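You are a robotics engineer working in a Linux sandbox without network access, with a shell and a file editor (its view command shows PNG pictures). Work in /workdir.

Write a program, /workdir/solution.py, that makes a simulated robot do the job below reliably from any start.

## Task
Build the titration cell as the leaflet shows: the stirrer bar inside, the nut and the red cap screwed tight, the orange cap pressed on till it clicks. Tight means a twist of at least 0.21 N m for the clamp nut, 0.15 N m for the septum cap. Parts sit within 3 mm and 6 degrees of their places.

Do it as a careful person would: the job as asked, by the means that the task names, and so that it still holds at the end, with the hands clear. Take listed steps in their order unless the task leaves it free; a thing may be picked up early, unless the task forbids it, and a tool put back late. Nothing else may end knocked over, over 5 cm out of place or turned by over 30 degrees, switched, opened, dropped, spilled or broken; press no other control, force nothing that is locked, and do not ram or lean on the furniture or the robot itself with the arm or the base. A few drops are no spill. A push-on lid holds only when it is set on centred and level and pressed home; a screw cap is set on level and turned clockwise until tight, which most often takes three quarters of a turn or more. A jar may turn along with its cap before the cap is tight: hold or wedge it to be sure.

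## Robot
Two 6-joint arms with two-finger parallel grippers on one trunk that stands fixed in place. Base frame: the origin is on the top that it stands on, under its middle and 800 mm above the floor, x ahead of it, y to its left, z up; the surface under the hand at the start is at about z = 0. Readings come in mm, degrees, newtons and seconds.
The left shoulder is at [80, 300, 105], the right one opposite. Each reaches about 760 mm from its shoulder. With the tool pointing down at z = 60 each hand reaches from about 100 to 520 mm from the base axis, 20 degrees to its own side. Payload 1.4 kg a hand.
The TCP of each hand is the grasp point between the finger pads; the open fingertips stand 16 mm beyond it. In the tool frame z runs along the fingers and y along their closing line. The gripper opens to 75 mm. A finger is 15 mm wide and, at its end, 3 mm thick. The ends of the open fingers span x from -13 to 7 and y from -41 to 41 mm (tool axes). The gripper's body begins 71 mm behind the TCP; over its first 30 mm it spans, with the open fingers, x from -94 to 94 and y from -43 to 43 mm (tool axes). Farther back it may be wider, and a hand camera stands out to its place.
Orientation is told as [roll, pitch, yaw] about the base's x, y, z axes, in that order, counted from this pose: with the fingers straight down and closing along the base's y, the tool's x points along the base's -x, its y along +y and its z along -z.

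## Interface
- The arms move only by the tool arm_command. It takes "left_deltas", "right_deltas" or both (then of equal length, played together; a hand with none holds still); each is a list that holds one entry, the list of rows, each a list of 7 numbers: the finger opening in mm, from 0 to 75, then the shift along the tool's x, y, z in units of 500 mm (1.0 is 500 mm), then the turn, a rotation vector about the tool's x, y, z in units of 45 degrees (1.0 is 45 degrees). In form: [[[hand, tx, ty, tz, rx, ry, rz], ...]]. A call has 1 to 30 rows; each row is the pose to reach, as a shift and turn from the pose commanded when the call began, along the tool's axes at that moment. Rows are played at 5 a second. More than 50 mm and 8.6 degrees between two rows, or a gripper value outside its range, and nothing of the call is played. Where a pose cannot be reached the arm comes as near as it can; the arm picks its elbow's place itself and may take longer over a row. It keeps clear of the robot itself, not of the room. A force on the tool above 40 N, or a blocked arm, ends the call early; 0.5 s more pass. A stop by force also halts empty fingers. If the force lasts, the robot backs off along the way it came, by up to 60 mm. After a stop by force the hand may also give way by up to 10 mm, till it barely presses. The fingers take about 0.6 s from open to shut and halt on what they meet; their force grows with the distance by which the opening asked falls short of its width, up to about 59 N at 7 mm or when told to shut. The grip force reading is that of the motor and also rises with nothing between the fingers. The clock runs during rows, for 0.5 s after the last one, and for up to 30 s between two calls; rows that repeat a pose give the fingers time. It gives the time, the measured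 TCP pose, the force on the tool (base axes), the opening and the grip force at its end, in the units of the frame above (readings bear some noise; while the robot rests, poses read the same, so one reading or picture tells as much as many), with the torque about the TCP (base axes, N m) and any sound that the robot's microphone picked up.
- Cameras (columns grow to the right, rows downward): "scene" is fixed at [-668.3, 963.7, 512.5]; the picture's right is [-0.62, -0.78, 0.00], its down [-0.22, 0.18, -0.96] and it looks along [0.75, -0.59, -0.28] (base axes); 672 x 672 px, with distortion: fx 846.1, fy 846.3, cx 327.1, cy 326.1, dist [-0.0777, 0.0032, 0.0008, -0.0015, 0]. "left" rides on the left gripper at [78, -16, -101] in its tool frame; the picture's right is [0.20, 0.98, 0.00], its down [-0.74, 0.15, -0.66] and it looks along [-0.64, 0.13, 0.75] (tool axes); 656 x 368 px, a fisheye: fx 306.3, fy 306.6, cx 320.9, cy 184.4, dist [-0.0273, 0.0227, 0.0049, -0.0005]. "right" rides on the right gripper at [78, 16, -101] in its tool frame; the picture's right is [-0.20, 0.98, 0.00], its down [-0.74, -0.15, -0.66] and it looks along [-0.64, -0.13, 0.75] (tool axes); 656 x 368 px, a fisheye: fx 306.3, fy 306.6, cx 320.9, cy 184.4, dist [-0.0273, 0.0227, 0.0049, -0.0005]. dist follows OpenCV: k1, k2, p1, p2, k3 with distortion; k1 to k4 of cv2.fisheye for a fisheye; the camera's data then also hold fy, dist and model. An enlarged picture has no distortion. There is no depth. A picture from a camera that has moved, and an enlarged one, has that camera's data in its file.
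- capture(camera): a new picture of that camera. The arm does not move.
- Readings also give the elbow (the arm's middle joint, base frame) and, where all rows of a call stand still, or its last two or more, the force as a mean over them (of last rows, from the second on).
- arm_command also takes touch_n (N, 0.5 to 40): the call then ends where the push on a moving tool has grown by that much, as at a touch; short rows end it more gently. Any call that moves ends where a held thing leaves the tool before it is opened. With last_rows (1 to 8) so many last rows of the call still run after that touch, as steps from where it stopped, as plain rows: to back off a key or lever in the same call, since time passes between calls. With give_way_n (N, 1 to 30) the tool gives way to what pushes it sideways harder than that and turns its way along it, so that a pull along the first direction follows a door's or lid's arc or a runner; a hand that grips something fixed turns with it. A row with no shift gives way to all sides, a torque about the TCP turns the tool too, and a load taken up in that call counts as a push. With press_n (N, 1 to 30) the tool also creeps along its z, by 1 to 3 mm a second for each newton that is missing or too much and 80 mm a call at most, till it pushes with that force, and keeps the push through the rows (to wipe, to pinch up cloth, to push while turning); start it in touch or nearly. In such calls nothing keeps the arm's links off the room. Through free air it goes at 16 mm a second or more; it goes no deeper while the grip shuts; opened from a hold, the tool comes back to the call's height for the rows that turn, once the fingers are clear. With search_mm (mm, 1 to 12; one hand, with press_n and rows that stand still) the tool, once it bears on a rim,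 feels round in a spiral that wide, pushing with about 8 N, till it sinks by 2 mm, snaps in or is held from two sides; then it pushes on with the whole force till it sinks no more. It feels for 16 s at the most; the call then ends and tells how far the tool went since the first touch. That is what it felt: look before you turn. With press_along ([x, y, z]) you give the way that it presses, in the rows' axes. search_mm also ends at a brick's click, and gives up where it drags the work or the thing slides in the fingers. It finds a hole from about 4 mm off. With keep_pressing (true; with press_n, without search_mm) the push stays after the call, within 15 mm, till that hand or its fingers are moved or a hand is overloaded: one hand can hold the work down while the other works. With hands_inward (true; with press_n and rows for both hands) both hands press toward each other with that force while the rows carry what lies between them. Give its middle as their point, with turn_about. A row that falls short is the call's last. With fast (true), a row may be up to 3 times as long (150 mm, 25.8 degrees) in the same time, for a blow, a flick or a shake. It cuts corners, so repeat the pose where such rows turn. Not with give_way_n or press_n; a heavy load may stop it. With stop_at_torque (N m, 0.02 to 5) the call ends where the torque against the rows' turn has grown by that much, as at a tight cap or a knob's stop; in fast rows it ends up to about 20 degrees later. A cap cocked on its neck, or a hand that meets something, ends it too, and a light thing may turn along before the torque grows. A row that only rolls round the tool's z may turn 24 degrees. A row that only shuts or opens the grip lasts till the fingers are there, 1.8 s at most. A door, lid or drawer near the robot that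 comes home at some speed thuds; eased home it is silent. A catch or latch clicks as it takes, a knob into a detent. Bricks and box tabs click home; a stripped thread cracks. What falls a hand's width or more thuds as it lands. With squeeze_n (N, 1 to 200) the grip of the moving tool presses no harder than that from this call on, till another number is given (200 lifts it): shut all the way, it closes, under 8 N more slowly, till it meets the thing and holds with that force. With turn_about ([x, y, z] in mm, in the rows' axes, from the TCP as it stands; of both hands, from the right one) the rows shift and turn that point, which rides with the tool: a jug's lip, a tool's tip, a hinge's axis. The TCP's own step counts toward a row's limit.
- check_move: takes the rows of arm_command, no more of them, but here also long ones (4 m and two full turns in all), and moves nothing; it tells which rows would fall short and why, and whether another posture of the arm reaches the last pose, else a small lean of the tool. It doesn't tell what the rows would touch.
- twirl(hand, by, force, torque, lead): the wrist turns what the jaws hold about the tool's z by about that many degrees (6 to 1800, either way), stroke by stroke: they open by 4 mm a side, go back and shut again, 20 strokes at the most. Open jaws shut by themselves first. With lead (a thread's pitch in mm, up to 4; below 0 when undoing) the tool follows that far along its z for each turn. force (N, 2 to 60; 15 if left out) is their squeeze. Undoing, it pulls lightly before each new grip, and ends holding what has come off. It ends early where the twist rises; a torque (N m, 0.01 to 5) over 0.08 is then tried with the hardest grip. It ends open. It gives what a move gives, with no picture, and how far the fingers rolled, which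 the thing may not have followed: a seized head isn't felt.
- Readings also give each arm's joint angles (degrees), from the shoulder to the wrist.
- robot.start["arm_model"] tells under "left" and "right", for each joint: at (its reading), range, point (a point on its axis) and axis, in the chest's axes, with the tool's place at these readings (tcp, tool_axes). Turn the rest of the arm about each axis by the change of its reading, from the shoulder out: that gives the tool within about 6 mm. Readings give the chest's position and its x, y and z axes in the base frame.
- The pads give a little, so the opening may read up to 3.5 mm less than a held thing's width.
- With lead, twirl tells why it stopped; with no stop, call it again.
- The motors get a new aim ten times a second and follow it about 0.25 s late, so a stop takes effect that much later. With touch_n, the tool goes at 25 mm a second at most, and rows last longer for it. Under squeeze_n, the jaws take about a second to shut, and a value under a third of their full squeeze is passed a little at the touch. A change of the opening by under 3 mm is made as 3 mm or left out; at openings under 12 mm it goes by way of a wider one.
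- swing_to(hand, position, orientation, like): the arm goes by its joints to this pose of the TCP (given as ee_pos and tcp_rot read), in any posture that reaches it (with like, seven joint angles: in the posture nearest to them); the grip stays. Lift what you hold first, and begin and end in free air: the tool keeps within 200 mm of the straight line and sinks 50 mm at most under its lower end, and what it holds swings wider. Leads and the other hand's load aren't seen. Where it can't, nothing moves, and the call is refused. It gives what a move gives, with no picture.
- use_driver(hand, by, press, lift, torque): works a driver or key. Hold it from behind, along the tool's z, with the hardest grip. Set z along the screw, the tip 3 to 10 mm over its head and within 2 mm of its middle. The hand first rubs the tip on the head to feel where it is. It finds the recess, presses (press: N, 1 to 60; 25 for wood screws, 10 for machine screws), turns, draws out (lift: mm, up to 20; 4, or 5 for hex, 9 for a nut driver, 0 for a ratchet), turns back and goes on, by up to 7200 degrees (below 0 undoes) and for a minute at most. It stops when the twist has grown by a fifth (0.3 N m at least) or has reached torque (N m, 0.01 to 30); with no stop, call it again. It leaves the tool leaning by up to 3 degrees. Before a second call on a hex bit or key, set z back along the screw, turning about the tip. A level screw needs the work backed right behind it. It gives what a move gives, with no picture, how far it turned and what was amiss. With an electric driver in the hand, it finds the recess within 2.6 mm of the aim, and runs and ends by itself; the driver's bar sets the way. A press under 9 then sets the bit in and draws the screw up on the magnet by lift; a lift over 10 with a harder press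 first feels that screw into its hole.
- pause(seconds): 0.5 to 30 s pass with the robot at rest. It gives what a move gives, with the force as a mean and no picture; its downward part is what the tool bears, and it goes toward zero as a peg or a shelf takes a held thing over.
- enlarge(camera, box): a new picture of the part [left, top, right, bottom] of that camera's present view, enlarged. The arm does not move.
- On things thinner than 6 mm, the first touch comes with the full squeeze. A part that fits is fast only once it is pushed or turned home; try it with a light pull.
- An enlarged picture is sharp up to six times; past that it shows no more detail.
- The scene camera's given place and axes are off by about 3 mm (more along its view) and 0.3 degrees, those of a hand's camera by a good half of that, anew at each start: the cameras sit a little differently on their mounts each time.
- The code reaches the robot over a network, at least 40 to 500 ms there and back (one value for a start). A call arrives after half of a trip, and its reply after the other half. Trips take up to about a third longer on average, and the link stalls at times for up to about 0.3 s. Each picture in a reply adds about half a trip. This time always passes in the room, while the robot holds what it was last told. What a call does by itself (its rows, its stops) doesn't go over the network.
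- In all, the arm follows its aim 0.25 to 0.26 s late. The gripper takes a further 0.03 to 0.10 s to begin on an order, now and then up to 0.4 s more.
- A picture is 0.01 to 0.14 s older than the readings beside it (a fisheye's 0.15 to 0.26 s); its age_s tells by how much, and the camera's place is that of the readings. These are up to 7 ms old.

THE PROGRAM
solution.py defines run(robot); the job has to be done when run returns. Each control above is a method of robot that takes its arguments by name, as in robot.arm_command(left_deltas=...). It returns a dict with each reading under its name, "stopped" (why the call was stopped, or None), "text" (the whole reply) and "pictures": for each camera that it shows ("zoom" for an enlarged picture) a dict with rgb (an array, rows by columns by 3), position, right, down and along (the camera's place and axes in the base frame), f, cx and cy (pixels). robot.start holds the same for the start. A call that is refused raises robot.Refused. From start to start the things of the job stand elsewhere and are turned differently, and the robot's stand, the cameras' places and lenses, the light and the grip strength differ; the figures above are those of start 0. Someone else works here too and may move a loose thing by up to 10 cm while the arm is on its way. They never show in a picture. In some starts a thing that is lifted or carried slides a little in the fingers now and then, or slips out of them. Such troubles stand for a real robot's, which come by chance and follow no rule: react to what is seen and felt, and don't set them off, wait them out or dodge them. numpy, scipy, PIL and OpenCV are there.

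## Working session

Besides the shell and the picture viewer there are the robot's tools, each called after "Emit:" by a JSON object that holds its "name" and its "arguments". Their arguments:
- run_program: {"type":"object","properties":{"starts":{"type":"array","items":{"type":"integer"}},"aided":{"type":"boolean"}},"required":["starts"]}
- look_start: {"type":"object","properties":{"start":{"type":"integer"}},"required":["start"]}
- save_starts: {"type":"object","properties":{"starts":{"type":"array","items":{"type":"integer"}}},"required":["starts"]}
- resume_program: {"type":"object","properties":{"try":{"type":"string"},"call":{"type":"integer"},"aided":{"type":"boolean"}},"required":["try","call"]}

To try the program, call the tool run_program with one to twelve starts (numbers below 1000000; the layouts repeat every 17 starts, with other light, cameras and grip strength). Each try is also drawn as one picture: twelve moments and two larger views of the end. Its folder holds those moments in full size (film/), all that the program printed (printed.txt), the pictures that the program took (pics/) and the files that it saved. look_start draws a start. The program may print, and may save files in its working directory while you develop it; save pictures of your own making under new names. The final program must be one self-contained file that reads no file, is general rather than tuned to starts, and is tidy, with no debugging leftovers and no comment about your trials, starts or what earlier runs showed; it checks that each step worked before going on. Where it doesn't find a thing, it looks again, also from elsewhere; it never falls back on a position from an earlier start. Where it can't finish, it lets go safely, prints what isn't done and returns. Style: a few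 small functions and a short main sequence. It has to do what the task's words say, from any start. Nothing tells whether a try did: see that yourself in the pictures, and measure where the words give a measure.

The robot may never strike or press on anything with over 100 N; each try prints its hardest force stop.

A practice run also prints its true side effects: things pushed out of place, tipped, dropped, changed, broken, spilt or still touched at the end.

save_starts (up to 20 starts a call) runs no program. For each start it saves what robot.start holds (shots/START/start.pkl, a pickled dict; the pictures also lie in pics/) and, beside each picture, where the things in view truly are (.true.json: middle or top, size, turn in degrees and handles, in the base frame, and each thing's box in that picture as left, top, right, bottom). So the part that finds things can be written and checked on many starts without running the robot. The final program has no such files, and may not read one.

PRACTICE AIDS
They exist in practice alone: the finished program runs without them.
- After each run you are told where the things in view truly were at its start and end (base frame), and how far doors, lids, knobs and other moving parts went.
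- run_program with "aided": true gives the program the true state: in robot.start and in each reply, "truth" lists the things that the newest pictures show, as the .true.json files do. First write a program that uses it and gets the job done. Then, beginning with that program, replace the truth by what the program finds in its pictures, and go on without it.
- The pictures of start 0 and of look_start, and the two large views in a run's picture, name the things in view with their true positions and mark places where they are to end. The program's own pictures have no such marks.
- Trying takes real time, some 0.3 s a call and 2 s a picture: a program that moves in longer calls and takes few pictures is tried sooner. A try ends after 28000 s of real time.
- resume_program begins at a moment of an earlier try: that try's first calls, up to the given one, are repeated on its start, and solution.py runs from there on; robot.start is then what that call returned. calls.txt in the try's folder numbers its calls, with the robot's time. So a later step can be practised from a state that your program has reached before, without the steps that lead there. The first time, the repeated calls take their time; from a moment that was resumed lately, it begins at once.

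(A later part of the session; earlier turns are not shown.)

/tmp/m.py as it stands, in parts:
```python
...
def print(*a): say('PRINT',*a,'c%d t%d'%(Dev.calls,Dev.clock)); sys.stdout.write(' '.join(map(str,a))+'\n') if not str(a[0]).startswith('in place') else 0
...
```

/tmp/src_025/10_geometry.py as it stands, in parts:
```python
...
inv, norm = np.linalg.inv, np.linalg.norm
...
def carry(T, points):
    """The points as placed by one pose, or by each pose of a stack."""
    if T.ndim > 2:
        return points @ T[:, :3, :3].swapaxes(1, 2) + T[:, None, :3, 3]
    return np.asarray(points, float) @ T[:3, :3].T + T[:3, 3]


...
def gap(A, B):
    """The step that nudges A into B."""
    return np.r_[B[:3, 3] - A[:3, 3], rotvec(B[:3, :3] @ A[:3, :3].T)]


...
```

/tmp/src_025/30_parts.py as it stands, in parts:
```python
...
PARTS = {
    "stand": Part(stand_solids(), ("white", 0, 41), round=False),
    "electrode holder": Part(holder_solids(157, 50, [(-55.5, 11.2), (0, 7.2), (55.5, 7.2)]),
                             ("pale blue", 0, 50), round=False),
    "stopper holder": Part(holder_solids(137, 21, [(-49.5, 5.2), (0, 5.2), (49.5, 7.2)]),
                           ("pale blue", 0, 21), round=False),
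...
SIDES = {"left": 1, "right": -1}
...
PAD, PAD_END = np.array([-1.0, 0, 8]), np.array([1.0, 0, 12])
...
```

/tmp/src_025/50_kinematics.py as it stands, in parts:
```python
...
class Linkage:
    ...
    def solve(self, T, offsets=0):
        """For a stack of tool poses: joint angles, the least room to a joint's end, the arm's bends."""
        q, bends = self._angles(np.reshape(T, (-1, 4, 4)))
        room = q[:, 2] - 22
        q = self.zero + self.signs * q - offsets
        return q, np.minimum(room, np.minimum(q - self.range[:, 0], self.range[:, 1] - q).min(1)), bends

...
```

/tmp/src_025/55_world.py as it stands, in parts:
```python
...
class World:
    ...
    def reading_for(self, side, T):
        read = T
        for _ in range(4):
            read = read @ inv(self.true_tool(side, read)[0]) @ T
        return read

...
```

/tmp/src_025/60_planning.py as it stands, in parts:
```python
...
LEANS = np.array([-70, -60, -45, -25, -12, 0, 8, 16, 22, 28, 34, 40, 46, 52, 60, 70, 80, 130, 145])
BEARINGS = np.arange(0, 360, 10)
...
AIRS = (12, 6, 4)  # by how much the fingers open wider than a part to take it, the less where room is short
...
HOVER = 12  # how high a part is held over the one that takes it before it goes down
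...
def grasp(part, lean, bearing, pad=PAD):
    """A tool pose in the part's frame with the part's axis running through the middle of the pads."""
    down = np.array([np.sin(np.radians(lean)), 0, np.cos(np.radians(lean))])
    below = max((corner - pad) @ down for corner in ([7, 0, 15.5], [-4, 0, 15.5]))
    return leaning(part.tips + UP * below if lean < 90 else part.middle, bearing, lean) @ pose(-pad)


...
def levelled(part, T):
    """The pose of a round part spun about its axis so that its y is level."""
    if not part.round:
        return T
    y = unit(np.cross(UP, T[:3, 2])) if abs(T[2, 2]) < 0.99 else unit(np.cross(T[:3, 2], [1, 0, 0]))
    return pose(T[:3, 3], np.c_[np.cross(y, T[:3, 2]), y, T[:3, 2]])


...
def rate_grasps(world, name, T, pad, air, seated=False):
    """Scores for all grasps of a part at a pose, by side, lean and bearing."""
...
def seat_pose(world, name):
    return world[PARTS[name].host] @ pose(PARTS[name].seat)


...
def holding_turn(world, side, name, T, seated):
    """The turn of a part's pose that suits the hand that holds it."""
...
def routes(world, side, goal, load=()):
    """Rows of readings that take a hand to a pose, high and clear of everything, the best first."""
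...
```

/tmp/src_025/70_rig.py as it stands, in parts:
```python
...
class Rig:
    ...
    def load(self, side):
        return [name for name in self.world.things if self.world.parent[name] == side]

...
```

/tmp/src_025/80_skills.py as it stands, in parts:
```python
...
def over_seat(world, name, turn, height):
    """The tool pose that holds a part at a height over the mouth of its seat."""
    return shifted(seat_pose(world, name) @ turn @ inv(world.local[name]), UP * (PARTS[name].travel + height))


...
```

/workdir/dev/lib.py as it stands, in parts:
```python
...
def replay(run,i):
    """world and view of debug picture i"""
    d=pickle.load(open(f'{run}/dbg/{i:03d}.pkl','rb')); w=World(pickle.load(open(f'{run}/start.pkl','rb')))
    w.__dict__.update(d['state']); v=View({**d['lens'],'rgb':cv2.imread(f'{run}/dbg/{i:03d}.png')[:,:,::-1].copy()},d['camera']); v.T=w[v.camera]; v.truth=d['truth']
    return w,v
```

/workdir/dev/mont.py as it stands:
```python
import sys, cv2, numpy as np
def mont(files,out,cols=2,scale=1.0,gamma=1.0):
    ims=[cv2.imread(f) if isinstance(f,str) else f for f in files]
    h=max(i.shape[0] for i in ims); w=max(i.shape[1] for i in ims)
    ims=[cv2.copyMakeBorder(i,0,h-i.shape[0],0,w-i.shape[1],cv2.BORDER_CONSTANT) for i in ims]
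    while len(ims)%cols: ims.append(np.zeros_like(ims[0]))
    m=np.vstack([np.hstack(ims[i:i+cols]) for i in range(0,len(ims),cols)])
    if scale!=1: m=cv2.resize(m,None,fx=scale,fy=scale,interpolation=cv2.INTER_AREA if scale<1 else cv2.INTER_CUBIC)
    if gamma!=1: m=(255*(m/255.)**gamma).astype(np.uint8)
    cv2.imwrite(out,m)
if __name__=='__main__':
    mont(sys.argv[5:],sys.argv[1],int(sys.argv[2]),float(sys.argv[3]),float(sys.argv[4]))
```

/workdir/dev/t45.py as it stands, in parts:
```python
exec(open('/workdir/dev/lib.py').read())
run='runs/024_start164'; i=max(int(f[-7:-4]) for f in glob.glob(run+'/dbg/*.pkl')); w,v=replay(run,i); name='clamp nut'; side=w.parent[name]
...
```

```bash
cd /workdir
for s in 172 176 179 181; do echo "== $s"; grep -E 'SURVEY|PRINT|   !|refound|inspect.*False' runs/025_start$s/log.txt | grep -v 'in place' | grep -v 'torque grew' | cut -c1-150 | head -20; done; echo; grep -n -A60 '^== septum' runs/025_start180/log.txt | grep -v '^[0-9]*-  p' | cut -c1-210 | head -50
```

```text
== 172
SURVEY 192 calls 75 pics 388s common [ 4.  3. -0.] sta:0 ele:1 sto:1 lea:9 sti:2 lid:6 cla:2 sep:1 red:4 yel:2 blu:1 gre:3 dry:2 ora:1
   ! 1175 ['heard: snap']
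== 176
SURVEY 208 calls 96 pics 424s common [ 4. -1. -0.] sta:3 ele:2 sto:1 lea:4 sti:2 lid:3 cla:2 sep:2 red:2 yel:2 blu:1 gre:2 dry:1 ora:4
   ! 1217 ['heard: snap']
== 179
SURVEY 212 calls 102 pics 425s common [ 3.  2. -0.] sta:1 ele:0 sto:0 lea:7 sti:1 lid:2 cla:4 sep:1 red:7 yel:1 blu:2 gre:2 dry:3 ora:2
   ! 1861 ['heard: snap']
== 181
SURVEY 219 calls 100 pics 468s common [-3. -2. -0.] sta:2 ele:2 sto:3 BAD:leaflet[ 2. 13.  0.]/0 sti:3 lid:4 cla:4 sep:5 red:1 yel:2 blu:2 gre:3 dry:2
PRINT the septum is not where it was c583 t1236
refound septum [ 247.3 -447.6    7.4] [-0.7  0.8  0. ] {'name': 'septum', 'centre': [252.0, -440.0, 8.0], 'size': [15.0, 15.0, 16.0], 'yaw': 42.0, 'ti
PRINT the septum cannot be brought over its seat c654 t1412
refound septum [ 251.1 -447.6    7.2] [-0.7  0.8  0. ] {'name': 'septum', 'centre': [254.0, -440.0, 7.0], 'size': [15.0, 15.0, 16.0], 'yaw': 42.0, 'ti
   ! 1289 ['heard: snap']

339:== septum c660
340-plan right lean 25 stop None air 12
346-held [-8.4 -0.  21.2] [ 0.4 -0.  -0.9] 13.2
347-   ? 682 right hand would fall short: row 16 (row 16: joint 4 at its end (1 is at the shoulder); short by 31.0 mm and 318.0 degrees; another posture of the arm reaches the last pose)
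348-   ? 683 right hand would fall short: row 16 (row 16: joint 4 at its end (1 is at the shoulder); short by 31.0 mm and 300.0 degrees; another posture of the arm reaches the last pose)
349-   ? 684 right hand would fall short: row 9, 10, 11, 12, 13, 14, 15, 16 (row 9: joint 4 at its end (1 is at the shoulder); short by 38.0 mm and 298.0 degrees; another posture of the arm reaches the last pos
350-   ? 685 right hand would fall short: row 12, 13, 14, 15, 16, 17 (row 12: joint 4 at its end (1 is at the shoulder); short by 39.0 mm and 300.0 degrees; another posture of the arm reaches the last pose)
351-   ? 686 right hand would fall short: row 16 (row 16: joint 4 at its end (1 is at the shoulder); short by 31.0 mm and 318.0 degrees; another posture of the arm reaches the last pose)
352-   ? 687 right hand would fall short: row 16 (row 16: joint 4 at its end (1 is at the shoulder); short by 31.0 mm and 300.0 degrees; another posture of the arm reaches the last pose)
353-   ? 688 right hand would fall short: row 9, 10, 11, 12, 13, 14, 15, 16 (row 9: joint 4 at its end (1 is at the shoulder); short by 38.0 mm and 298.0 degrees; another posture of the arm reaches the last pos
354-   ? 689 right hand would fall short: row 12, 13, 14, 15, 16, 17 (row 12: joint 4 at its end (1 is at the shoulder); short by 39.0 mm and 300.0 degrees; another posture of the arm reaches the last pose)
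355-   ? 692 right hand would fall short: row 16 (row 16: joint 4 at its end (1 is at the shoulder); short by 31.0 mm and 318.0 degrees; another posture of the arm reaches the last pose)
356-   ? 693 right hand would fall short: row 16 (row 16: joint 4 at its end (1 is at the shoulder); short by 31.0 mm and 300.0 degrees; another posture of the arm reaches the last pose)
357-   ? 694 right hand would fall short: row 9, 10, 11, 12, 13, 14, 15, 16 (row 9: joint 4 at its end (1 is at the shoulder); short by 38.0 mm and 298.0 degrees; another posture of the arm reaches the last pos
358-   ? 695 right hand would fall short: row 12, 13, 14, 15, 16, 17 (row 12: joint 4 at its end (1 is at the shoulder); short by 39.0 mm and 300.0 degrees; another posture of the arm reaches the last pose)
359-   ? 698 right hand would fall short: row 16 (row 16: joint 4 at its end (1 is at the shoulder); short by 31.0 mm and 318.0 degrees; another posture of the arm reaches the last pose)
360-   ? 699 right hand would fall short: row 16 (row 16: joint 4 at its end (1 is at the shoulder); short by 31.0 mm and 300.0 degrees; another posture of the arm reaches the last pose)
361-   ? 700 right hand would fall short: row 9, 10, 11, 12, 13, 14, 15, 16 (row 9: joint 4 at its end (1 is at the shoulder); short by 38.0 mm and 298.0 degrees; another posture of the arm reaches the last pos
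362-   ? 701 right hand would fall short: row 12, 13, 14, 15, 16, 17 (row 12: joint 4 at its end (1 is at the shoulder); short by 39.0 mm and 299.0 degrees; another posture of the arm reaches the last pose)
363-PRINT the septum cannot be brought over its seat c701 t1322
365-   F 721 [0.0, -4.0, 12.8] lag [ -0.8   1.  -10.   -0.8  -0.3   0.2]
366-  lower c722 off seat [-199.7 -245.  -144.5] tilt 0.8 lag [-0.6  0.5 -3.4 -0.9 -0.4  0.1] F [0.1, -2.7, 3.1] [-0.04, 0.06, 0.02] q4 64 g 13.2
367-let go septum None c724
370-inspect stand True c730
372-inspect electrode holder True c733
374-inspect stopper holder True c736
376-  i166 septum FOUND [ 162. -308.   11.] 0.67 0.10 1.00 up 1 true off 10
378-inspect septum True c744
379-refound septum [ 157.8 -312.5    0. ] [0. 0. 1.] {'name': 'septum', 'centre': [149.0, -310.0, 8.0], 'size': [15.0, 15.0, 16.0], 'yaw': -60.0, 'tilt': 0, 'foot_top_z': [0.0, 16.0]} c744
388-inspect septum True c764
389:== septum c764
390-plan right lean 25 stop None air 12
396-held [-7.8 -0.  21.9] [ 0.4 -0.  -0.9] 13.2
397-   ? 781 right hand would fall short: row 13 (row 13: joint 4 at its end (1 is at the shoulder); short by 46.0 mm and 318.0 degrees; another posture of the arm reaches the last pose)
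398-   ? 782 right hand would fall short: row 13 (row 13: joint 4 at its end (1 is at the shoulder); short by 41.0 mm and 298.0 degrees; another posture of the arm reaches the last pose)
399-   ? 783 right hand would fall short: row 11 (row 11: joint 4 at its end (1 is at the shoulder); short by 51.0 mm and 316.0 degrees; another posture of the arm reaches the last pose)
400-   ? 784 right hand would fall short: row 15 (row 15: joint 4 at its end (1 is at the shoulder); short by 41.0 mm and 320.0 degrees; another posture of the arm reaches the last pose)
401-   ? 785 right hand would fall short: row 13 (row 13: joint 4 at its end (1 is at the shoulder); short by 46.0 mm and 318.0 degrees; another posture of the arm reaches the last pose)
402-   ? 786 right hand would fall short: row 13 (row 13: joint 4 at its end (1 is at the shoulder); short by 41.0 mm and 298.0 degrees; another posture of the arm reaches the last pose)
403-   ? 787 right hand would fall short: row 11 (row 11: joint 4 at its end (1 is at the shoulder); short by 51.0 mm and 316.0 degrees; another posture of the arm reaches the last pose)
404-   ? 788 right hand would fall short: row 15 (row 15: joint 4 at its end (1 is at the shoulder); short by 41.0 mm and 320.0 degrees; another posture of the arm reaches the last pose)
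405-   ? 791 right hand would fall short: row 13 (row 13: joint 4 at its end (1 is at the shoulder); short by 46.0 mm and 318.0 degrees; another posture of the arm reaches the last pose)
406-   ? 792 right hand would fall short: row 13 (row 13: joint 4 at its end (1 is at the shoulder); short by 41.0 mm and 298.0 degrees; another posture of the arm reaches the last pose)
407-   ? 793 right hand would fall short: row 11 (row 11: joint 4 at its end (1 is at the shoulder); short by 51.0 mm and 316.0 degrees; another posture of the arm reaches the last pose)
408-   ? 794 right hand would fall short: row 15 (row 15: joint 4 at its end (1 is at the shoulder); short by 41.0 mm and 320.0 degrees; another posture of the arm reaches the last pose)
409-   ? 797 right hand would fall short: row 13 (row 13: joint 4 at its end (1 is at the shoulder); short by 46.0 mm and 318.0 degrees; another posture of the arm reaches the last pose)
410-   ? 798 right hand would fall short: row 13 (row 13: joint 4 at its end (1 is at the shoulder); short by 41.0 mm and 298.0 degrees; another posture of the arm reaches the last pose)
411-   ? 799 right hand would fall short: row 11 (row 11: joint 4 at its end (1 is at the shoulder); short by 51.0 mm and 316.0 degrees; another posture of the arm reaches the last pose)
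412-   ? 800 right hand would fall short: row 15 (row 15: joint 4 at its end (1 is at the shoulder); short by 41.0 mm and 320.0 degrees; another posture of the arm reaches the last pose)
413-PRINT the septum cannot be brought over its seat c800 t1549
```

```bash
cd /workdir && cat src/50_kinematics.py; grep -n -A45 '^== yellow' runs/025_start174/log.txt | grep -v '^[0-9]*-  p' | cut -c1-230 | head -30
```

```text
# ---------------------------------------------------------------- arm kinematics

STIFFNESS = np.array([80, 80, 80, 10, 10, 10])  # N m per radian


def tool_pose(reply, side):
    R = Rotation.from_euler("xyz", reply[side + "_tcp_rot"], degrees=True).as_matrix()
    return pose(reply[side + "_ee_pos"], R @ FINGERS_DOWN)


def leaning(place, bearing, lean):
    """A tool pose with a level closing line whose fingers point down and by `lean` to `bearing`."""
    return pose(place, rot([0, 0, bearing]) @ rot([0, -lean, 0]) @ FINGERS_DOWN)


class Linkage:
    """One arm: a turret, three parallel pitch joints, a side swing and a roll."""

    def __init__(self, start, side):
        model, used = start["arm_model"][side], [0, 1, 3, 4, 5, 6]
        self.at, self.range = np.array(model["at"])[used], np.array(model["range"])[used]
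        self.points = np.array(model["point"])[used] + start["chest position"]
        self.axes = unit(np.array(model["axis"])[used])
        tool = Rotation.from_matrix(np.transpose(model["tool_axes"])).as_matrix()
        self.tool = pose(np.add(model["tcp"], start["chest position"]), tool)
        self.wrist = self.points[5] + self.axes[5] * ((self.points[4] - self.points[5]) @ self.axes[5])
        self.crank = carry(inv(self.tool), self.wrist)
        self.base, self.shoulder = self.points[0], self.points[1]
        self.lengths = norm(np.diff(np.vstack([self.points[1:4], self.wrist]), axis=0), axis=1)
        self.signs = np.sign([self.axes[0][2], 1, 1, 1, self.axes[4] @ unit(self.wrist - self.base),
                              -self.axes[5] @ tool[:, 2]])
        (q,), (bends,) = self._angles(self.tool[None])
        self.zero = self.at - self.signs * q
        self.tubes = [turned((34, -10), (34, length + 10)) for length in norm(np.diff(bends, axis=0), axis=1)]

    def _angles(self, T):
        x, z = T[:, :3, 0], T[:, :3, 2]
        wrist = T[:, :3, :3] @ self.crank + T[:, :3, 3]
        out = unit((wrist - self.base) * [1, 1, 0])
        side = np.cross(UP, out)
        down = unit(z - side * (z * side).sum(1, keepdims=True))
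        knuckle = wrist - down * self.lengths[2]
        shoulder = self.base * [1, 1, 0] + UP * self.shoulder[2] + out * norm((self.shoulder - self.base)[:2])
        ahead, high = ((knuckle - shoulder) * out).sum(1), (knuckle - shoulder)[:, 2]
        span, (a, b) = np.hypot(ahead, high), self.lengths[:2]
        upper = np.arctan2(ahead, high) - np.arccos(np.clip((a * a + span ** 2 - b * b) / (2 * a * span), -1, 1))
        bend = np.arccos(np.clip((span ** 2 - a * a - b * b) / (2 * a * b), -1, 1))
        pitch = np.pi - np.arctan2((down * out).sum(1), -down[:, 2])
        back = np.cross(side, down)
        roll = np.arctan2((np.cross(back, x) * -z).sum(1), (back * x).sum(1))
        q = np.c_[np.arctan2(out[:, 1], out[:, 0]), upper, bend, pitch - upper - bend,
                  np.arcsin((z * side).sum(1)), roll]
        elbow = shoulder + a * (out * np.sin(upper)[:, None] + UP * np.cos(upper)[:, None])
        crest = elbow + 60 * np.cross(unit(knuckle - elbow), side)
        return np.degrees(q), np.stack([shoulder, elbow, crest, knuckle, wrist, wrist - 45 * back], 1)

    def solve(self, T, offsets=0):
        """For a stack of tool poses: joint angles, the least room to a joint's end, the arm's bends."""
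        q, bends = self._angles(np.reshape(T, (-1, 4, 4)))
        room = q[:, 2] - 22
        q = self.zero + self.signs * q - offsets
        return q, np.minimum(room, np.minimum(q - self.range[:, 0], self.range[:, 1] - q).min(1)), bends

    def forward(self, q):
        """The tool pose at these joint angles, with a point on each joint's axis and that axis."""
        T, points, axes = np.eye(4), [], []
        for point, axis, turn in zip(self.points, self.axes, q - self.at):
            points.append(carry(T, point))
            axes.append(T[:3, :3] @ axis)
            T = T @ pose(point, rot(axis * turn)) @ pose(-point)
        return T @ self.tool, np.array(points), np.array(axes)

    def bodies(self, T):
        """The arm's links, as (solids, pose), with the tool at a pose."""
        bends = self.solve(T)[2][0]
        return [([tube], pose(a, rot(swing(UP, b - a)))) for tube, a, b in zip(self.tubes, bends, bends[1:])]

    def raised(self, turret, roll):
        """The joint angles that hold the hand high and near, turned outward and rolled as given."""
        sign = np.sign(self.base[1])
        return self.zero + self.signs * [sign * turret, -20, 82, 89, 0, sign * roll]

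    def give(self, T, point):
        """The joint angles at a pose, and how far the soft joints give per newton of push down at a point."""
        q = self.solve(T)[0][0]
        _, points, axes = self.forward(q)
        return q, np.degrees(np.cross(axes, (point - points) / 1000) @ -UP / STIFFNESS)

    def most_push(self, T, point):
        """How hard a hand at a pose can push down before a joint's command is at its end."""
        q, give = self.give(T, point)
        return (np.where(give > 0, self.range[:, 1] - 1 - q, q - self.range[:, 0] - 1) / (abs(give) + 1e-6)).min()

    def straining(self, T, point, force):
        """The pose to command so that a hand, held up at pose T, pushes straight down at a point."""
        q, give = self.give(T, point)
        return self.forward(q + give * force)[0] @ inv(self.forward(q)[0]) @ T
509:== yellow stopper c928
510-plan right lean 70 stop (array([ 240., -460.,    9.]), array([0., 1., 0.])) air 4
511-   ? 932 right hand would fall short: row 22 (row 22: the arm would meet the robot's body; short by 4.0 mm and 0.0 degrees; no clear posture reaches the last pose from here; it does with the tool turned by [-1
512-   ? 933 right hand would fall short: row 27 (row 27: the arm would meet the robot's body; short by 4.0 mm and 0.0 degrees; no clear posture reaches the last pose from here; it does with the tool turned by [-1
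513-   ? 934 right hand would fall short: row 16, 20 (row 16: the arm would meet the robot's body; short by 11.0 mm and 0.0 degrees; no clear posture reaches the last pose from here; it does with the tool turned b
514-   ? 935 right hand would fall short: row 16, 20 (row 16: the arm would meet the robot's body; short by 11.0 mm and 0.0 degrees; no clear posture reaches the last pose from here; it does with the tool turned b
515-   ? 936 right hand would fall short: row 22 (row 22: the arm would meet the robot's body; short by 4.0 mm and 0.0 degrees; no clear posture reaches the last pose from here; it does with the tool turned by [-1
516-   ? 937 right hand would fall short: row 27 (row 27: the arm would meet the robot's body; short by 4.0 mm and 0.0 degrees; no clear posture reaches the last pose from here; it does with the tool turned by [-1
517-   ? 938 right hand would fall short: row 16, 20 (row 16: the arm would meet the robot's body; short by 11.0 mm and 0.0 degrees; no clear posture reaches the last pose from here; it does with the tool turned b
518-   ? 939 right hand would fall short: row 16, 20 (row 16: the arm would meet the robot's body; short by 11.0 mm and 0.0 degrees; no clear posture reaches the last pose from here; it does with the tool turned b
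519-   ? 942 right hand would fall short: row 22 (row 22: the arm would meet the robot's body; short by 4.0 mm and 0.0 degrees; no clear posture reaches the last pose from here; it does with the tool turned by [-1
520-   ? 943 right hand would fall short: row 27 (row 27: the arm would meet the robot's body; short by 4.0 mm and 0.0 degrees; no clear posture reaches the last pose from here; it does with the tool turned by [-1
521-   ? 944 right hand would fall short: row 16, 20 (row 16: the arm would meet the robot's body; short by 11.0 mm and 0.0 degrees; no clear posture reaches the last pose from here; it does with the tool turned b
522-   ? 945 right hand would fall short: row 16, 20 (row 16: the arm would meet the robot's body; short by 11.0 mm and 0.0 degrees; no clear posture reaches the last pose from here; it does with the tool turned b
523-plan right lean 70 stop (array([ 240., -460.,    9.]), array([0., 1., 0.])) air 4
524-   ? 949 right hand would fall short: row 22 (row 22: the arm would meet the robot's body; short by 4.0 mm and 0.0 degrees; no clear posture reaches the last pose from here; it does with the tool turned by [-1
525-   ? 950 right hand would fall short: row 27 (row 27: the arm would meet the robot's body; short by 4.0 mm and 0.0 degrees; no clear posture reaches the last pose from here; it does with the tool turned by [-1
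526-   ? 951 right hand would fall short: row 20 (row 20: the arm would meet the robot's body; short by 4.0 mm and 0.0 degrees; no clear posture reaches the last pose from here; it does with the tool turned by [-1
527-   ? 952 right hand would fall short: row 20 (row 20: the arm would meet the robot's body; short by 4.0 mm and 0.0 degrees; no clear posture reaches the last pose from here; it does with the tool turned by [-1
528-   ? 953 right hand would fall short: row 22 (row 22: the arm would meet the robot's body; short by 4.0 mm and 0.0 degrees; no clear posture reaches the last pose from here; it does with the tool turned by [-1
529-   ? 954 right hand would fall short: row 27 (row 27: the arm would meet the robot's body; short by 4.0 mm and 0.0 degrees; no clear posture reaches the last pose from here; it does with the tool turned by [-1
530-   ? 955 right hand would fall short: row 20 (row 20: the arm would meet the robot's body; short by 4.0 mm and 0.0 degrees; no clear posture reaches the last pose from here; it does with the tool turned by [-1
531-   ? 956 right hand would fall short: row 20 (row 20: the arm would meet the robot's body; short by 4.0 mm and 0.0 degrees; no clear posture reaches the last pose from here; it does with the tool turned by [-1
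532-   ? 959 right hand would fall short: row 22 (row 22: the arm would meet the robot's body; short by 4.0 mm and 0.0 degrees; no clear posture reaches the last pose from here; it does with the tool turned by [-1
533-   ? 960 right hand would fall short: row 27 (row 27: the arm would meet the robot's body; short by 4.0 mm and 0.0 degrees; no clear posture reaches the last pose from here; it does with the tool turned by [-1
534-   ? 961 right hand would fall short: row 20 (row 20: the arm would meet the robot's body; short by 4.0 mm and 0.0 degrees; no clear posture reaches the last pose from here; it does with the tool turned by [-1
535-   ? 962 right hand would fall short: row 20 (row 20: the arm would meet the robot's body; short by 4.0 mm and 0.0 degrees; no clear posture reaches the last pose from here; it does with the tool turned by [-1
536-plan right lean 70 stop (array([ 240., -460.,    9.]), array([0., 1., 0.])) air 4
537-   ? 966 right hand would fall short: row 22 (row 22: the arm would meet the robot's body; short by 4.0 mm and 0.0 degrees; no clear posture reaches the last pose from here; it does with the tool turned by [-1
538-   ? 967 right hand would fall short: row 27 (row 27: the arm would meet the robot's body; short by 4.0 mm and 0.0 degrees; no clear posture reaches the last pose from here; it does with the tool turned by [-1
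```

```bash
cd /workdir && for s in 172 174 176 179 180 181; do echo "== $s"; grep '   ? ' runs/025_start$s/log.txt | sed -E 's/.*\(row [0-9]+: //; s/; short by [0-9.]+ mm and ([0-9]?[0-9])\.0 degrees.*/ small/; s/; short by [0-9.]+ mm and [0-9]{3}\.0 degrees.*/ BIG/; s/.*no route.*/no route/' | sort | uniq -c; done; sed -n 339,347p runs/025_start180/log.txt | cut -c1-200; grep -n '^682\|^ *682\|^681\|^ *681\|^ *680' runs/025_start180/calls.txt | cut -c1-400; python3 - <<'E'
import pickle
s=pickle.load(open('/workdir/runs/025_start180/start.pkl','rb')); print(s['arm_model']['right']['range'], s['arm_model']['right']['at'])
E
cat dev/devtools.py | head -72
```

```text
== 172
== 174
      3 joint 4 at its end (1 is at the shoulder) BIG
      1 joint 6 at its end (1 is at the shoulder) BIG
    720 the arm would meet the robot's body small
== 176
      2 no route
== 179
      2 joint 4, 6 at its end (1 is at the shoulder) BIG
== 180
    125 joint 4 at its end (1 is at the shoulder) BIG
      1 joint 4, 6 at its end (1 is at the shoulder) BIG
     14 joint 6 at its end (1 is at the shoulder) BIG
     48 the arm would meet the robot's body small
== 181
      8 joint 4 at its end (1 is at the shoulder) BIG
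== septum c660
plan right lean 25 stop None air 12
  p156 l stand 0.61 [ -0.8  -0.4 -10.2   0.9   0.3  -0.3] chi 10 est-true [ 2.5  3.  -0.7] 0
  p157 r septum 0.82 [ 0.3 -0.8  3.3 -0.1  0.1 -0. ] chi 1 est-true [ 8.1 -2.2 -0.4] 0
  p158 r septum 0.76 [0.3 0.  2.6 0.  0.1 0. ] chi 1 est-true [ 8.1 -2.7 -0.4] 0
  p159 r septum 0.87 [ 0.2  0.6  2.1 -0.1  0.   0. ] chi 1 est-true [ 8.  -2.7 -0.4] 0
  p160 r septum 0.70 [-0.1  0.2  0.3 -0.  -0.1  0. ] chi 0 est-true [ 8.3 -2.6 -0.4] 0
held [-8.4 -0.  21.2] [ 0.4 -0.  -0.9] 13.2
   ? 682 right hand would fall short: row 16 (row 16: joint 4 at its end (1 is at the shoulder); short by 31.0 mm and 318.0 degrees; another posture of the arm reaches the last pose)
680:680 1302.9 s check_move
681:681 1307.7 s arm_command
682:682 1308.7 s check_move
[[-148.0, 173.0], [-88.0, 118.0], [0.0, 0.0], [2.0, 175.0], [-88.0, 88.0], [2.0, 178.0], [-118.0, 118.0]] [0.39, 26.27, 0.0, 73.28, 82.27, 89.52, 0.6]


# ---- development only
import json, pickle, sys, time, os
np.set_printoptions(precision=1,suppress=True,linewidth=200)
LONG={'titration stand':'stand','cell lid':'lid','blue indicator electrode':'blue electrode','green generator electrode':'green electrode','septum cap':'red cap','drying tube cap':'orange cap'}
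def truth_pose(t):
    n=LONG.get(t['name'],t['name']); off={'stand':9.7,'lid':16}.get(n,0); h=t['size'][2]
    return n,pose(t['centre'])@spin(t['yaw'])@pose(R=rot([t['tilt'],0,0]))@pose([0,-off,-h/2 if t['tilt'] else t['foot_top_z'][0]-t['centre'][2]])
def overlay(view,bodies,k=1,step=1.0,im=None):
    if im is None: im=cv2.resize(view.rgb[:,:,::-1].copy(),None,fx=k,fy=k,interpolation=cv2.INTER_CUBIC)
    for solids,T in bodies:
        _,uv,_=view.outline(solids,T,max(step,6/k/view.scale(T[:3,3])))
        for u,v in uv: cv2.circle(im,(int(((u+.5)*k-.5)*16),int(((v+.5)*k-.5)*16)),10,(255,0,255),-1,cv2.LINE_AA,4)
    return im
class Dev:
    n=0; clock=0; calls=0; truth={}; known={}; quiet=False; verbose=True; log=None
import builtins
def say(*a): builtins.print(*a,file=Dev.log,flush=True)
class Spy:
    def __init__(s,r): s.r=r; s.start=r.start; s.Refused=r.Refused
    def __getattr__(s,k):
        def f(**kw):
            r=getattr(s.r,k)(**kw); Dev.calls+=1
            if k!='check_move': Dev.truth={LONG.get(t['name'],t['name']):t for t in r.get('truth',[])}
            Dev.known.update(Dev.truth); Dev.clock=r.get('clock',Dev.clock)
            ex=[l for l in r['text'].split('\n') if not l.startswith(('left_','right_','chest','clock','left joints','right joints','stops so far','head pan'))]
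            if k=='arm_command' and ex: say('   !',Dev.calls,ex)
            if k=='check_move' and 'short' in r['text']: say('   ?',Dev.calls,r['text'][:200])
            return r
        return f
def instrument(robot):
    Dev.log=open('log.txt','w'); os.makedirs('dbg',exist_ok=True)
    pic,match,learn=Rig.picture,World.match,World.learn
    def picture(self,side,points=None):
        v=pic(self,side,points); Dev.n+=1; v.id=Dev.n; v.im=v.rgb[:,:,::-1].copy()
        w=self.world; state=dict(flaws=w.flaws,read=w.read,opening=w.opening,parent=w.parent,local=w.local,P=w.P.astype(np.float64))
        cv2.imwrite('dbg/%03d.png'%v.id,v.im)
        pickle.dump(dict(state=state,lens={k:x for k,x in v.lens.items() if k!='rgb'},camera=v.camera,truth=Dev.truth,call=Dev.calls),open('dbg/%03d.pkl'%v.id,'wb'))
        return v
    def m(self,view,name,*a,**k):
        share,les=match(self,view,name,*a,**k)
        if Dev.quiet: return share,les
        if les is not None:
            T=nudged(self[name],les[2])
            if share>SEEN*0.6: overlay(view,[(PARTS[name].solids,T)],im=view.im); cv2.imwrite('dbg/%03d.jpg'%view.id,view.im)
            t=Dev.truth.get(name); err=(carry(self[name],PARTS[name].middle*[0,1,1])-t['centre']) if t else ''
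            say('  p%d %s %s %.2f'%(view.id,view.camera[0],name,share),les[2],'chi %.0f'%(les[2]@np.linalg.solve(les[1],les[2])),'est-true',err,t['tilt'] if t else '')
        else: say('  p%d %s %s none'%(view.id,view.camera[0],name))
        return share,les
    Rig.picture,World.match=picture,m
    ident=recognise
    def identify_(world,view,name,spot):
        LOG.clear(); Dev.quiet=True; ident(world,view,name,spot); Dev.quiet=False; t=Dev.known.get(name); ok=world.knows(name)
        best=max(LOG,key=lambda x:x[5],default=None)
        if best or t and norm(spot[:2]-t['centre'][:2])<30: say('  i%d %s %s'%(view.id,name,'FOUND' if ok else 'no'),spot.round(),'%.2f %.2f %.2f up %.0f'%(*best[1:4],best[4][2,2]) if best else '-','true off %.0f'%norm((carry(best[4],PARTS[name].middle) if best else spot)[:2]-t['centre'][:2]) if t else '')
        if ok: overlay(view,[(PARTS[name].solids,best[4])],im=view.im); cv2.imwrite('dbg/%03d.jpg'%view.id,view.im)
    globals()['recognise']=identify_
    pickle.dump({k:v for k,v in robot.start.items()},open('start.pkl','wb'))
    return Spy(robot)
def status(rig,side,name,tag=''):
    if not rig.world.knows(name) or not rig.world.knows(PARTS[name].host): return
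    w=rig.world; r=rig.reply; S=seat_pose(w,name); T=w[name]
    say(' ',tag,'c%d'%Dev.calls,'off seat',T[:3,3]-S[:3,3],'tilt %.1f'%angle(T[:3,2],S[:3,2]),'lag',gap(w.read[side],rig.aim[side]),'F',r[side+'_wrist_force'],r[side+'_torque'],'q4 %.0f'%r[side+'_joint angles'][4] if side+'_joint angles' in r else '','g',r[side+'_opening'])
def aided_start(rig):
    w=rig.world
    for t in rig.robot.start['truth']:
        n,T=truth_pose(t); w.put(n,T,spread((.5,.5,.2),(.2,.2,1) if upright(T) else 2))
    for side in SIDES: rig.shift(side,UP*15); rig.park(side)
    for side in SIDES:
        eyes=[]
        for k in range(2):
```

```bash
cd /workdir && cat > dev/t50.py <<'E'
exec(open('/workdir/dev/lib.py').read())
r='runs/025_start180'; w,v=replay(r,160); w.snags={s:[] for s in SIDES}; side='right'; name='septum'
turn=holding_turn(w,side,name,seat_pose(w,name),True); goal=over_seat(w,name,turn,HOVER)
L=w.links[side]; print('now',L.solve(w.read[side])[0][0],w.read[side][:3,3]); print('goal',L.solve(w.reading_for(side,goal))[0][0],goal[:3,3])
load=[carry(w.local[name],PARTS[name].cloud[::12])]
for reads in routes(w,side,goal,load)[:2]:
    poses=reads[::-(len(reads)//24+1)][::-1][1:]; print(len(reads),len(poses))
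    for k,T in enumerate(poses):
        d=gap(w.read[side],T); print(k+1,L.solve(T)[0][0].round(),T[:3,3].round(),'rotvec',d[3:].round(),round(norm(d[3:])))
E
python3 dev/t50.py; cat src/10_geometry.py | sed -n 20,93p
```

```text
now [-48.59 -11.11 139.98  75.14  73.4   32.13] [ 159.6 -307.2   65.2]
goal [  52.16    9.49   88.77   75.38  110.72 -108.33] [355.92 -67.54 186.4 ]
47 23
1 [-49. -13. 133.  75.  76.  32.] [ 179. -340.   80.] rotvec [-8. -4.  1.] 9
2 [-49. -14. 125.  75.  79.  32.] [ 196. -371.  102.] rotvec [-17.  -8.   1.] 19
3 [-49. -16. 118.  75.  82.  32.] [ 211. -400.  129.] rotvec [-25. -11.   2.] 28
4 [-49. -17. 110.  75.  84.  32.] [ 222. -425.  163.] rotvec [-34. -15.   1.] 37
5 [-49. -18. 103.  75.  87.  32.] [ 230. -446.  201.] rotvec [-42. -18.   0.] 46
6 [-49. -20.  96.  75.  90.  32.] [ 234. -462.  244.] rotvec [-51. -22.  -1.] 55
7 [-41. -20.  95.  75.  92.  21.] [ 245. -445.  244.] rotvec [-52. -25.  17.] 60
8 [-33. -20.  95.  75.  93.  11.] [ 255. -428.  246.] rotvec [-53. -28.  35.] 70
9 [-25. -20.  94.  75.  95.  -0.] [ 264. -412.  250.] rotvec [-54. -31.  53.] 82
10 [-18. -20.  94.  75.  96. -11.] [ 275. -396.  254.] rotvec [-54. -34.  71.] 96
11 [-10. -20.  93.  75.  98. -22.] [ 285. -379.  260.] rotvec [-55. -37.  89.] 111
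12 [ -2. -20.  93.  75. 100. -33.] [ 296. -360.  267.] rotvec [-55. -40. 107.] 127
13 [  6. -20.  92.  75. 101. -44.] [ 306. -338.  275.] rotvec [-55. -42. 125.] 143
14 [ 13. -20.  91.  75. 103. -54.] [ 315. -313.  284.] rotvec [-55. -44. 143.] 160
15 [ 21. -20.  91.  75. 104. -65.] [ 322. -284.  294.] rotvec [-55. -45. 161.] 176
16 [ 29. -20.  90.  75. 106. -76.] [ 325. -253.  304.] rotvec [  48.   40. -155.] 167
17 [ 37. -20.  90.  75. 108. -87.] [ 324. -218.  314.] rotvec [  40.   32. -141.] 150
18 [ 44. -20.  89.  75. 109. -98.] [ 317. -182.  324.] rotvec [  33.   26. -127.] 134
19 [  52.  -21.   89.   75.  111. -108.] [ 304. -146.  334.] rotvec [  28.   19. -112.] 117
20 [  52.  -13.   89.   75.  111. -108.] [ 321. -124.  299.] rotvec [  20.   16. -114.] 116
21 [  52.   -6.   89.   75.  111. -108.] [ 335. -106.  261.] rotvec [  11.   13. -115.] 116
22 [  52.    2.   89.   75.  111. -108.] [346. -92. 221.] rotvec [   3.   10. -116.] 116
23 [  52.    9.   89.   75.  111. -108.] [353. -82. 178.] rotvec [  -5.    7. -116.] 117
47 23
1 [-49. -13. 133.  75.  76.  32.] [ 179. -340.   80.] rotvec [-8. -4.  1.] 9
2 [-49. -14. 125.  75.  79.  32.] [ 196. -371.  102.] rotvec [-17.  -8.   1.] 19
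3 [-49. -16. 118.  75.  82.  32.] [ 211. -400.  129.] rotvec [-25. -11.   2.] 28
4 [-49. -17. 110.  75.  84.  32.] [ 222. -425.  163.] rotvec [-34. -15.   1.] 37
5 [-49. -18. 103.  75.  87.  32.] [ 230. -446.  201.] rotvec [-42. -18.   0.] 46
6 [-49. -20.  96.  75.  90.  32.] [ 234. -462.  244.] rotvec [-51. -22.  -1.] 55
7 [-41. -20.  96.  75.  90.  21.] [ 247. -440.  242.] rotvec [-51. -26.  17.] 60
8 [-33. -20.  96.  75.  90.  11.] [ 258. -419.  241.] rotvec [-50. -30.  36.] 69
9 [-25. -20.  96.  75.  90.  -0.] [ 268. -399.  240.] rotvec [-49. -35.  54.] 81
10 [-18. -20.  96.  75.  90. -11.] [ 278. -378.  241.] rotvec [-48. -39.  72.] 95
11 [-10. -20.  96.  75.  90. -22.] [ 287. -356.  242.] rotvec [-47. -43.  90.] 111
12 [ -2. -20.  96.  75.  90. -33.] [ 296. -332.  244.] rotvec [-45. -48. 108.] 127
13 [  6. -20.  96.  75.  90. -44.] [ 303. -306.  246.] rotvec [-43. -52. 126.] 143
14 [ 13. -20.  96.  75.  90. -54.] [ 308. -278.  249.] rotvec [-41. -57. 144.] 161
15 [ 21. -20.  96.  75.  90. -65.] [ 310. -246.  253.] rotvec [-38. -62. 162.] 178
16 [ 29. -20.  96.  75.  90. -76.] [ 308. -212.  256.] rotvec [  30.   56. -152.] 165
17 [ 37. -20.  96.  75.  90. -87.] [ 300. -176.  260.] rotvec [  22.   49. -137.] 147
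18 [ 44. -20.  96.  75.  90. -98.] [ 286. -139.  264.] rotvec [  16.   43. -121.] 129
19 [  52.  -20.   96.   75.   90. -108.] [ 265. -104.  268.] rotvec [  11.   37. -105.] 112
20 [  52.  -13.   94.   75.   95. -108.] [290. -96. 248.] rotvec [   7.   30. -109.] 113
21 [  52.   -5.   92.   75.  100. -108.] [313. -90. 226.] rotvec [   3.   23. -112.] 114
22 [  52.    2.   91.   75.  106. -108.] [334. -86. 202.] rotvec [  -1.   15. -115.] 116
23 [  52.    9.   89.   75.  111. -108.] [353. -82. 178.] rotvec [  -5.    7. -116.] 117

def unit(v):
    return np.asarray(v, float) / (norm(v, axis=-1, keepdims=True) + 1e-12)


def rot(vector):
    """The rotation matrix of a rotation vector in degrees."""
    return cv2.Rodrigues(np.radians(np.array(vector, float)))[0]


def rotvec(R):
    return np.degrees(Rotation.from_matrix(R[:3, :3]).as_rotvec())


def pose(place=(0, 0, 0), R=np.eye(3)):
    T = np.eye(4)
    T[:3, :3], T[:3, 3] = R, place
    return T


def spin(degrees):
    return pose(R=rot([0, 0, degrees]))


def carry(T, points):
    """The points as placed by one pose, or by each pose of a stack."""
    if T.ndim > 2:
        return points @ T[:, :3, :3].swapaxes(1, 2) + T[:, None, :3, 3]
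    return np.asarray(points, float) @ T[:3, :3].T + T[:3, 3]


def shifted(T, by):
    return pose(by) @ T


def nudged(T, step):
    """T shifted by step[:3] and turned about its own origin by step[3:], in outer axes."""
    return pose(T[:3, 3] + step[:3], rot(step[3:]) @ T[:3, :3])


def gap(A, B):
    """The step that nudges A into B."""
    return np.r_[B[:3, 3] - A[:3, 3], rotvec(B[:3, :3] @ A[:3, :3].T)]


def lever(offset):
    """Turns a step about one point into the same step about a point that much farther on."""
    M = np.eye(6)
    M[:3, 3:] = np.radians(np.cross(offset, np.eye(3)))
    return M


def swing(a, b):
    """The smallest rotation vector that turns direction a into direction b."""
    axis = np.cross(a, b)
    return unit(axis) * np.degrees(np.arctan2(norm(axis), np.dot(a, b)))


def angle(a, b):
    return np.degrees(np.arctan2(norm(np.cross(a, b)), np.dot(a, b)))


def heading(v):
    return np.degrees(np.arctan2(v[1], v[0]))


def wrap(degrees):
    return (degrees + 180) % 360 - 180


def circle(n):
    a = np.arange(n) * 2 * np.pi / n
    return np.c_[np.cos(a), np.sin(a), np.zeros(n)]
```

```bash
cd /workdir && for r in runs/*_start106 runs/*_start123 runs/*_start140; do [ -f $r/log.txt ] && { echo $r; grep -A14 '^== yellow' $r/log.txt | grep -v '^  p' | cut -c1-170 | head -8; grep -c 'in place' $r/log.txt; }; done; grep -A400 '^== yellow' runs/025_start174/log.txt | grep '^plan' | uniq -c | head; grep -n 'does not get at' -B12 runs/025_start174/log.txt | cut -c1-250; grep -n '^   ? 932' runs/025_start174/log.txt | cut -c1-400; grep -E '^ *932 ' -A0 runs/025_start174/calls.txt; ls runs/025_start174 runs/025_start174/pics | head -20
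```

```text
runs/013_start106
0
runs/017_start123
0
runs/018_start123
0
runs/019_start140
0
runs/020_start140
== yellow stopper c767
plan right lean 70 stop (array([ 240. , -440. ,    9.5]), array([0., 1., 0.])) air 6
   ! 775 ["right hand out of reach, approached as far as the arm can: row 3 (row 3: the arm would meet the robot's body; short by 4.0 mm and 0.0 degrees)"]
PRINT the right hand does not get at the yellow stopper c775 t1657
inspect stand True c783
inspect electrode holder True c787
inspect stopper holder True c789
  i237 yellow stopper no [ 174. -270.   23.] 0.60 0.03 1.00 up 0 true off 4
10
     24 plan right lean 70 stop (array([ 240., -460.,    9.]), array([0., 1., 0.])) air 4
     16 plan right lean 60 stop (array([ 240., -460.,    9.]), array([0., 1., 0.])) air 4
      1 plan right lean 70 stop (array([ 240., -460.,    9.]), array([0., 1., 0.])) air 4
      1 plan right lean 60 stop (array([ 240., -460.,    9.]), array([0., 1., 0.])) air 4
      1 plan right lean 70 stop (array([ 240., -460.,    9.]), array([0., 1., 0.])) air 4
      1 plan right lean 60 stop (array([ 240., -460.,    9.]), array([0., 1., 0.])) air 4
      1 plan right lean 70 stop (array([ 240., -460.,    9.]), array([0., 1., 0.])) air 4
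      1 plan right lean 60 stop (array([ 240., -460.,    9.]), array([0., 1., 0.])) air 4
      1 plan right lean 70 stop (array([ 240., -460.,    9.]), array([0., 1., 0.])) air 4
      1 plan right lean 60 stop (array([ 240., -460.,    9.]), array([0., 1., 0.])) air 4
1433-  p301 r yellow stopper 0.43 [-0.5 -1.   0.1  0.1 -1.   0.1] chi 0 est-true [-10.9  -0.2   0.2] 90
1434-  p302 r yellow stopper 0.81 [-0.4 -1.6 -0.9  0.1 -0.5 -0.3] chi 0 est-true [3.1 1.1 0.2] 90
1435-  p302 r yellow stopper 0.38 [ 0.5 -0.5 -0.1 -0.1  0.9 -1.5] chi 0 est-true [-10.9  -0.2   0.2] 90
1436-  p303 r yellow stopper 0.32 [-1.5 -1.1  0.3 -0.2  1.5 -0.9] chi 0 est-true [3.1 1.1 0.2] 90
1437-  p303 r yellow stopper 0.19 [13.2  0.2 -2.9 -0.1  0.1 -1.7] chi 7 est-true [-10.9  -0.2   0.2] 90
1438-  p304 r yellow stopper 0.60 [-3.4  0.2 -0.9 -0.   0.1 -0.4] chi 0 est-true [3.1 1.1 0.2] 90
1439-inspect yellow stopper True c2192
1440-== yellow stopper c2192
1441-plan right lean 70 stop (array([ 240., -460.,    9.]), array([0., 1., 0.])) air 4
1442-  p305 r stand 0.62 [-1.1  0.8  0.6 -0.   0.1  0.3] chi 2 est-true [ 2.9  1.6 -0.4] 0
1443-  p306 r yellow stopper 0.76 [ 1.4 -1.1  0.2  0.1 -0.7 -0.4] chi 2 est-true [1.3 1.4 0.3] 90
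1444-   ! 2200 ["right hand out of reach, approached as far as the arm can: row 3 (row 3: the arm would meet the robot's body; short by 8.0 mm and 0.0 degrees)"]
1445:PRINT the right hand does not get at the yellow stopper c2200 t4027
511:   ? 932 right hand would fall short: row 22 (row 22: the arm would meet the robot's body; short by 4.0 mm and 0.0 degrees; no clear posture reaches the last pose from here; it does with the tool turned by [-1
932 1959.5 s check_move
runs/025_start174:
calls.txt
dbg
film
film.png
log.txt
pics
printed.txt
solution.py
start.pkl

runs/025_start174/pics:
000_left.json
000_left.png
000_right.json
000_right.png
000_scene.json
000_scene.png
012_left.json
012_left.png
```

```bash
cd /workdir && grep -A140 '^== yellow' runs/020_start140/log.txt | grep -E '^plan|PRINT|   !|^held|refound' | cut -c1-170 | head -12; cat > dev/t51.py <<'E'
exec(open('/workdir/dev/lib.py').read())
r='runs/025_start174'; w,v=replay(r,304); w.snags={s:[] for s in SIDES}; name='yellow stopper'; part=PARTS[name]
print(w[name]); T=levelled(part,w[name])
for air in AIRS:
    pick=rate_grasps(w,name,T,PAD_END,air)
    for s,k,b in np.argwhere(pick>0):
        tool=T@grasp(part,LEANS[k],BEARINGS[b],PAD_END); L=w.links[list(SIDES)[s]]; q,room,bends=L.solve(tool)
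        print(air,list(SIDES)[s],LEANS[k],BEARINGS[b],'%.2f'%pick[s,k,b],q[0].round(),'z',tool[:3,2].round(2),'y',tool[:3,1].round(2),'wrist',bends[0,4].round(),'cam',carry(tool,[88,16,-112]).round(),'back',carry(tool,[-94,0,-70]).round())
E
python3 dev/t51.py | head -40; cp runs/025_start174/dbg/302.png /tmp/a.png
```

```text
plan right lean 70 stop (array([ 240. , -440. ,    9.5]), array([0., 1., 0.])) air 6
   ! 775 ["right hand out of reach, approached as far as the arm can: row 3 (row 3: the arm would meet the robot's body; short by 4.0 mm and 0.0 degrees)"]
PRINT the right hand does not get at the yellow stopper c775 t1657
refound yellow stopper [ 205.  -253.6    9.3] [-1.  -0.1  0. ] {'name': 'yellow stopper', 'centre': [188.0, -255.0, 9.0], 'size': [18.0, 18.0, 32.0], 'yaw': 95.0, 'tilt':
plan right lean 70 stop (array([ 240. , -440. ,    9.3]), array([-0.,  1.,  0.])) air 4
plan right lean 60 stop None air 12
held [23.2  0.3 27.6] [-0.9 -0.  -0.5] 16.2
PRINT in place: yellow stopper c900 t1931
plan right lean 34 stop None air 12
held [54.6  0.5 93.5] [-0.5 -0.  -0.8] 15.8
[[  -0.01    0.09   -1.    207.03]
 [  -0.01   -1.     -0.09 -252.46]
 [  -1.      0.      0.01    9.  ]
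 [   0.      0.      0.      1.  ]]
6 right -70 200 0.12 [ 47. -26. 150.  54. 117.  37.] z [ 0.36 -0.29 -0.89] y [-0.09  0.94 -0.34] wrist [ 159. -194.  181.] cam [  55. -221.   87.] back [ 240. -212.  111.]
4 right -70 200 0.22 [ 47. -26. 150.  54. 117.  37.] z [ 0.36 -0.29 -0.89] y [-0.09  0.94 -0.34] wrist [ 159. -194.  181.] cam [  55. -221.   87.] back [ 240. -212.  111.]
```

View /workdir/runs/025_start174/pics/000_scene.png

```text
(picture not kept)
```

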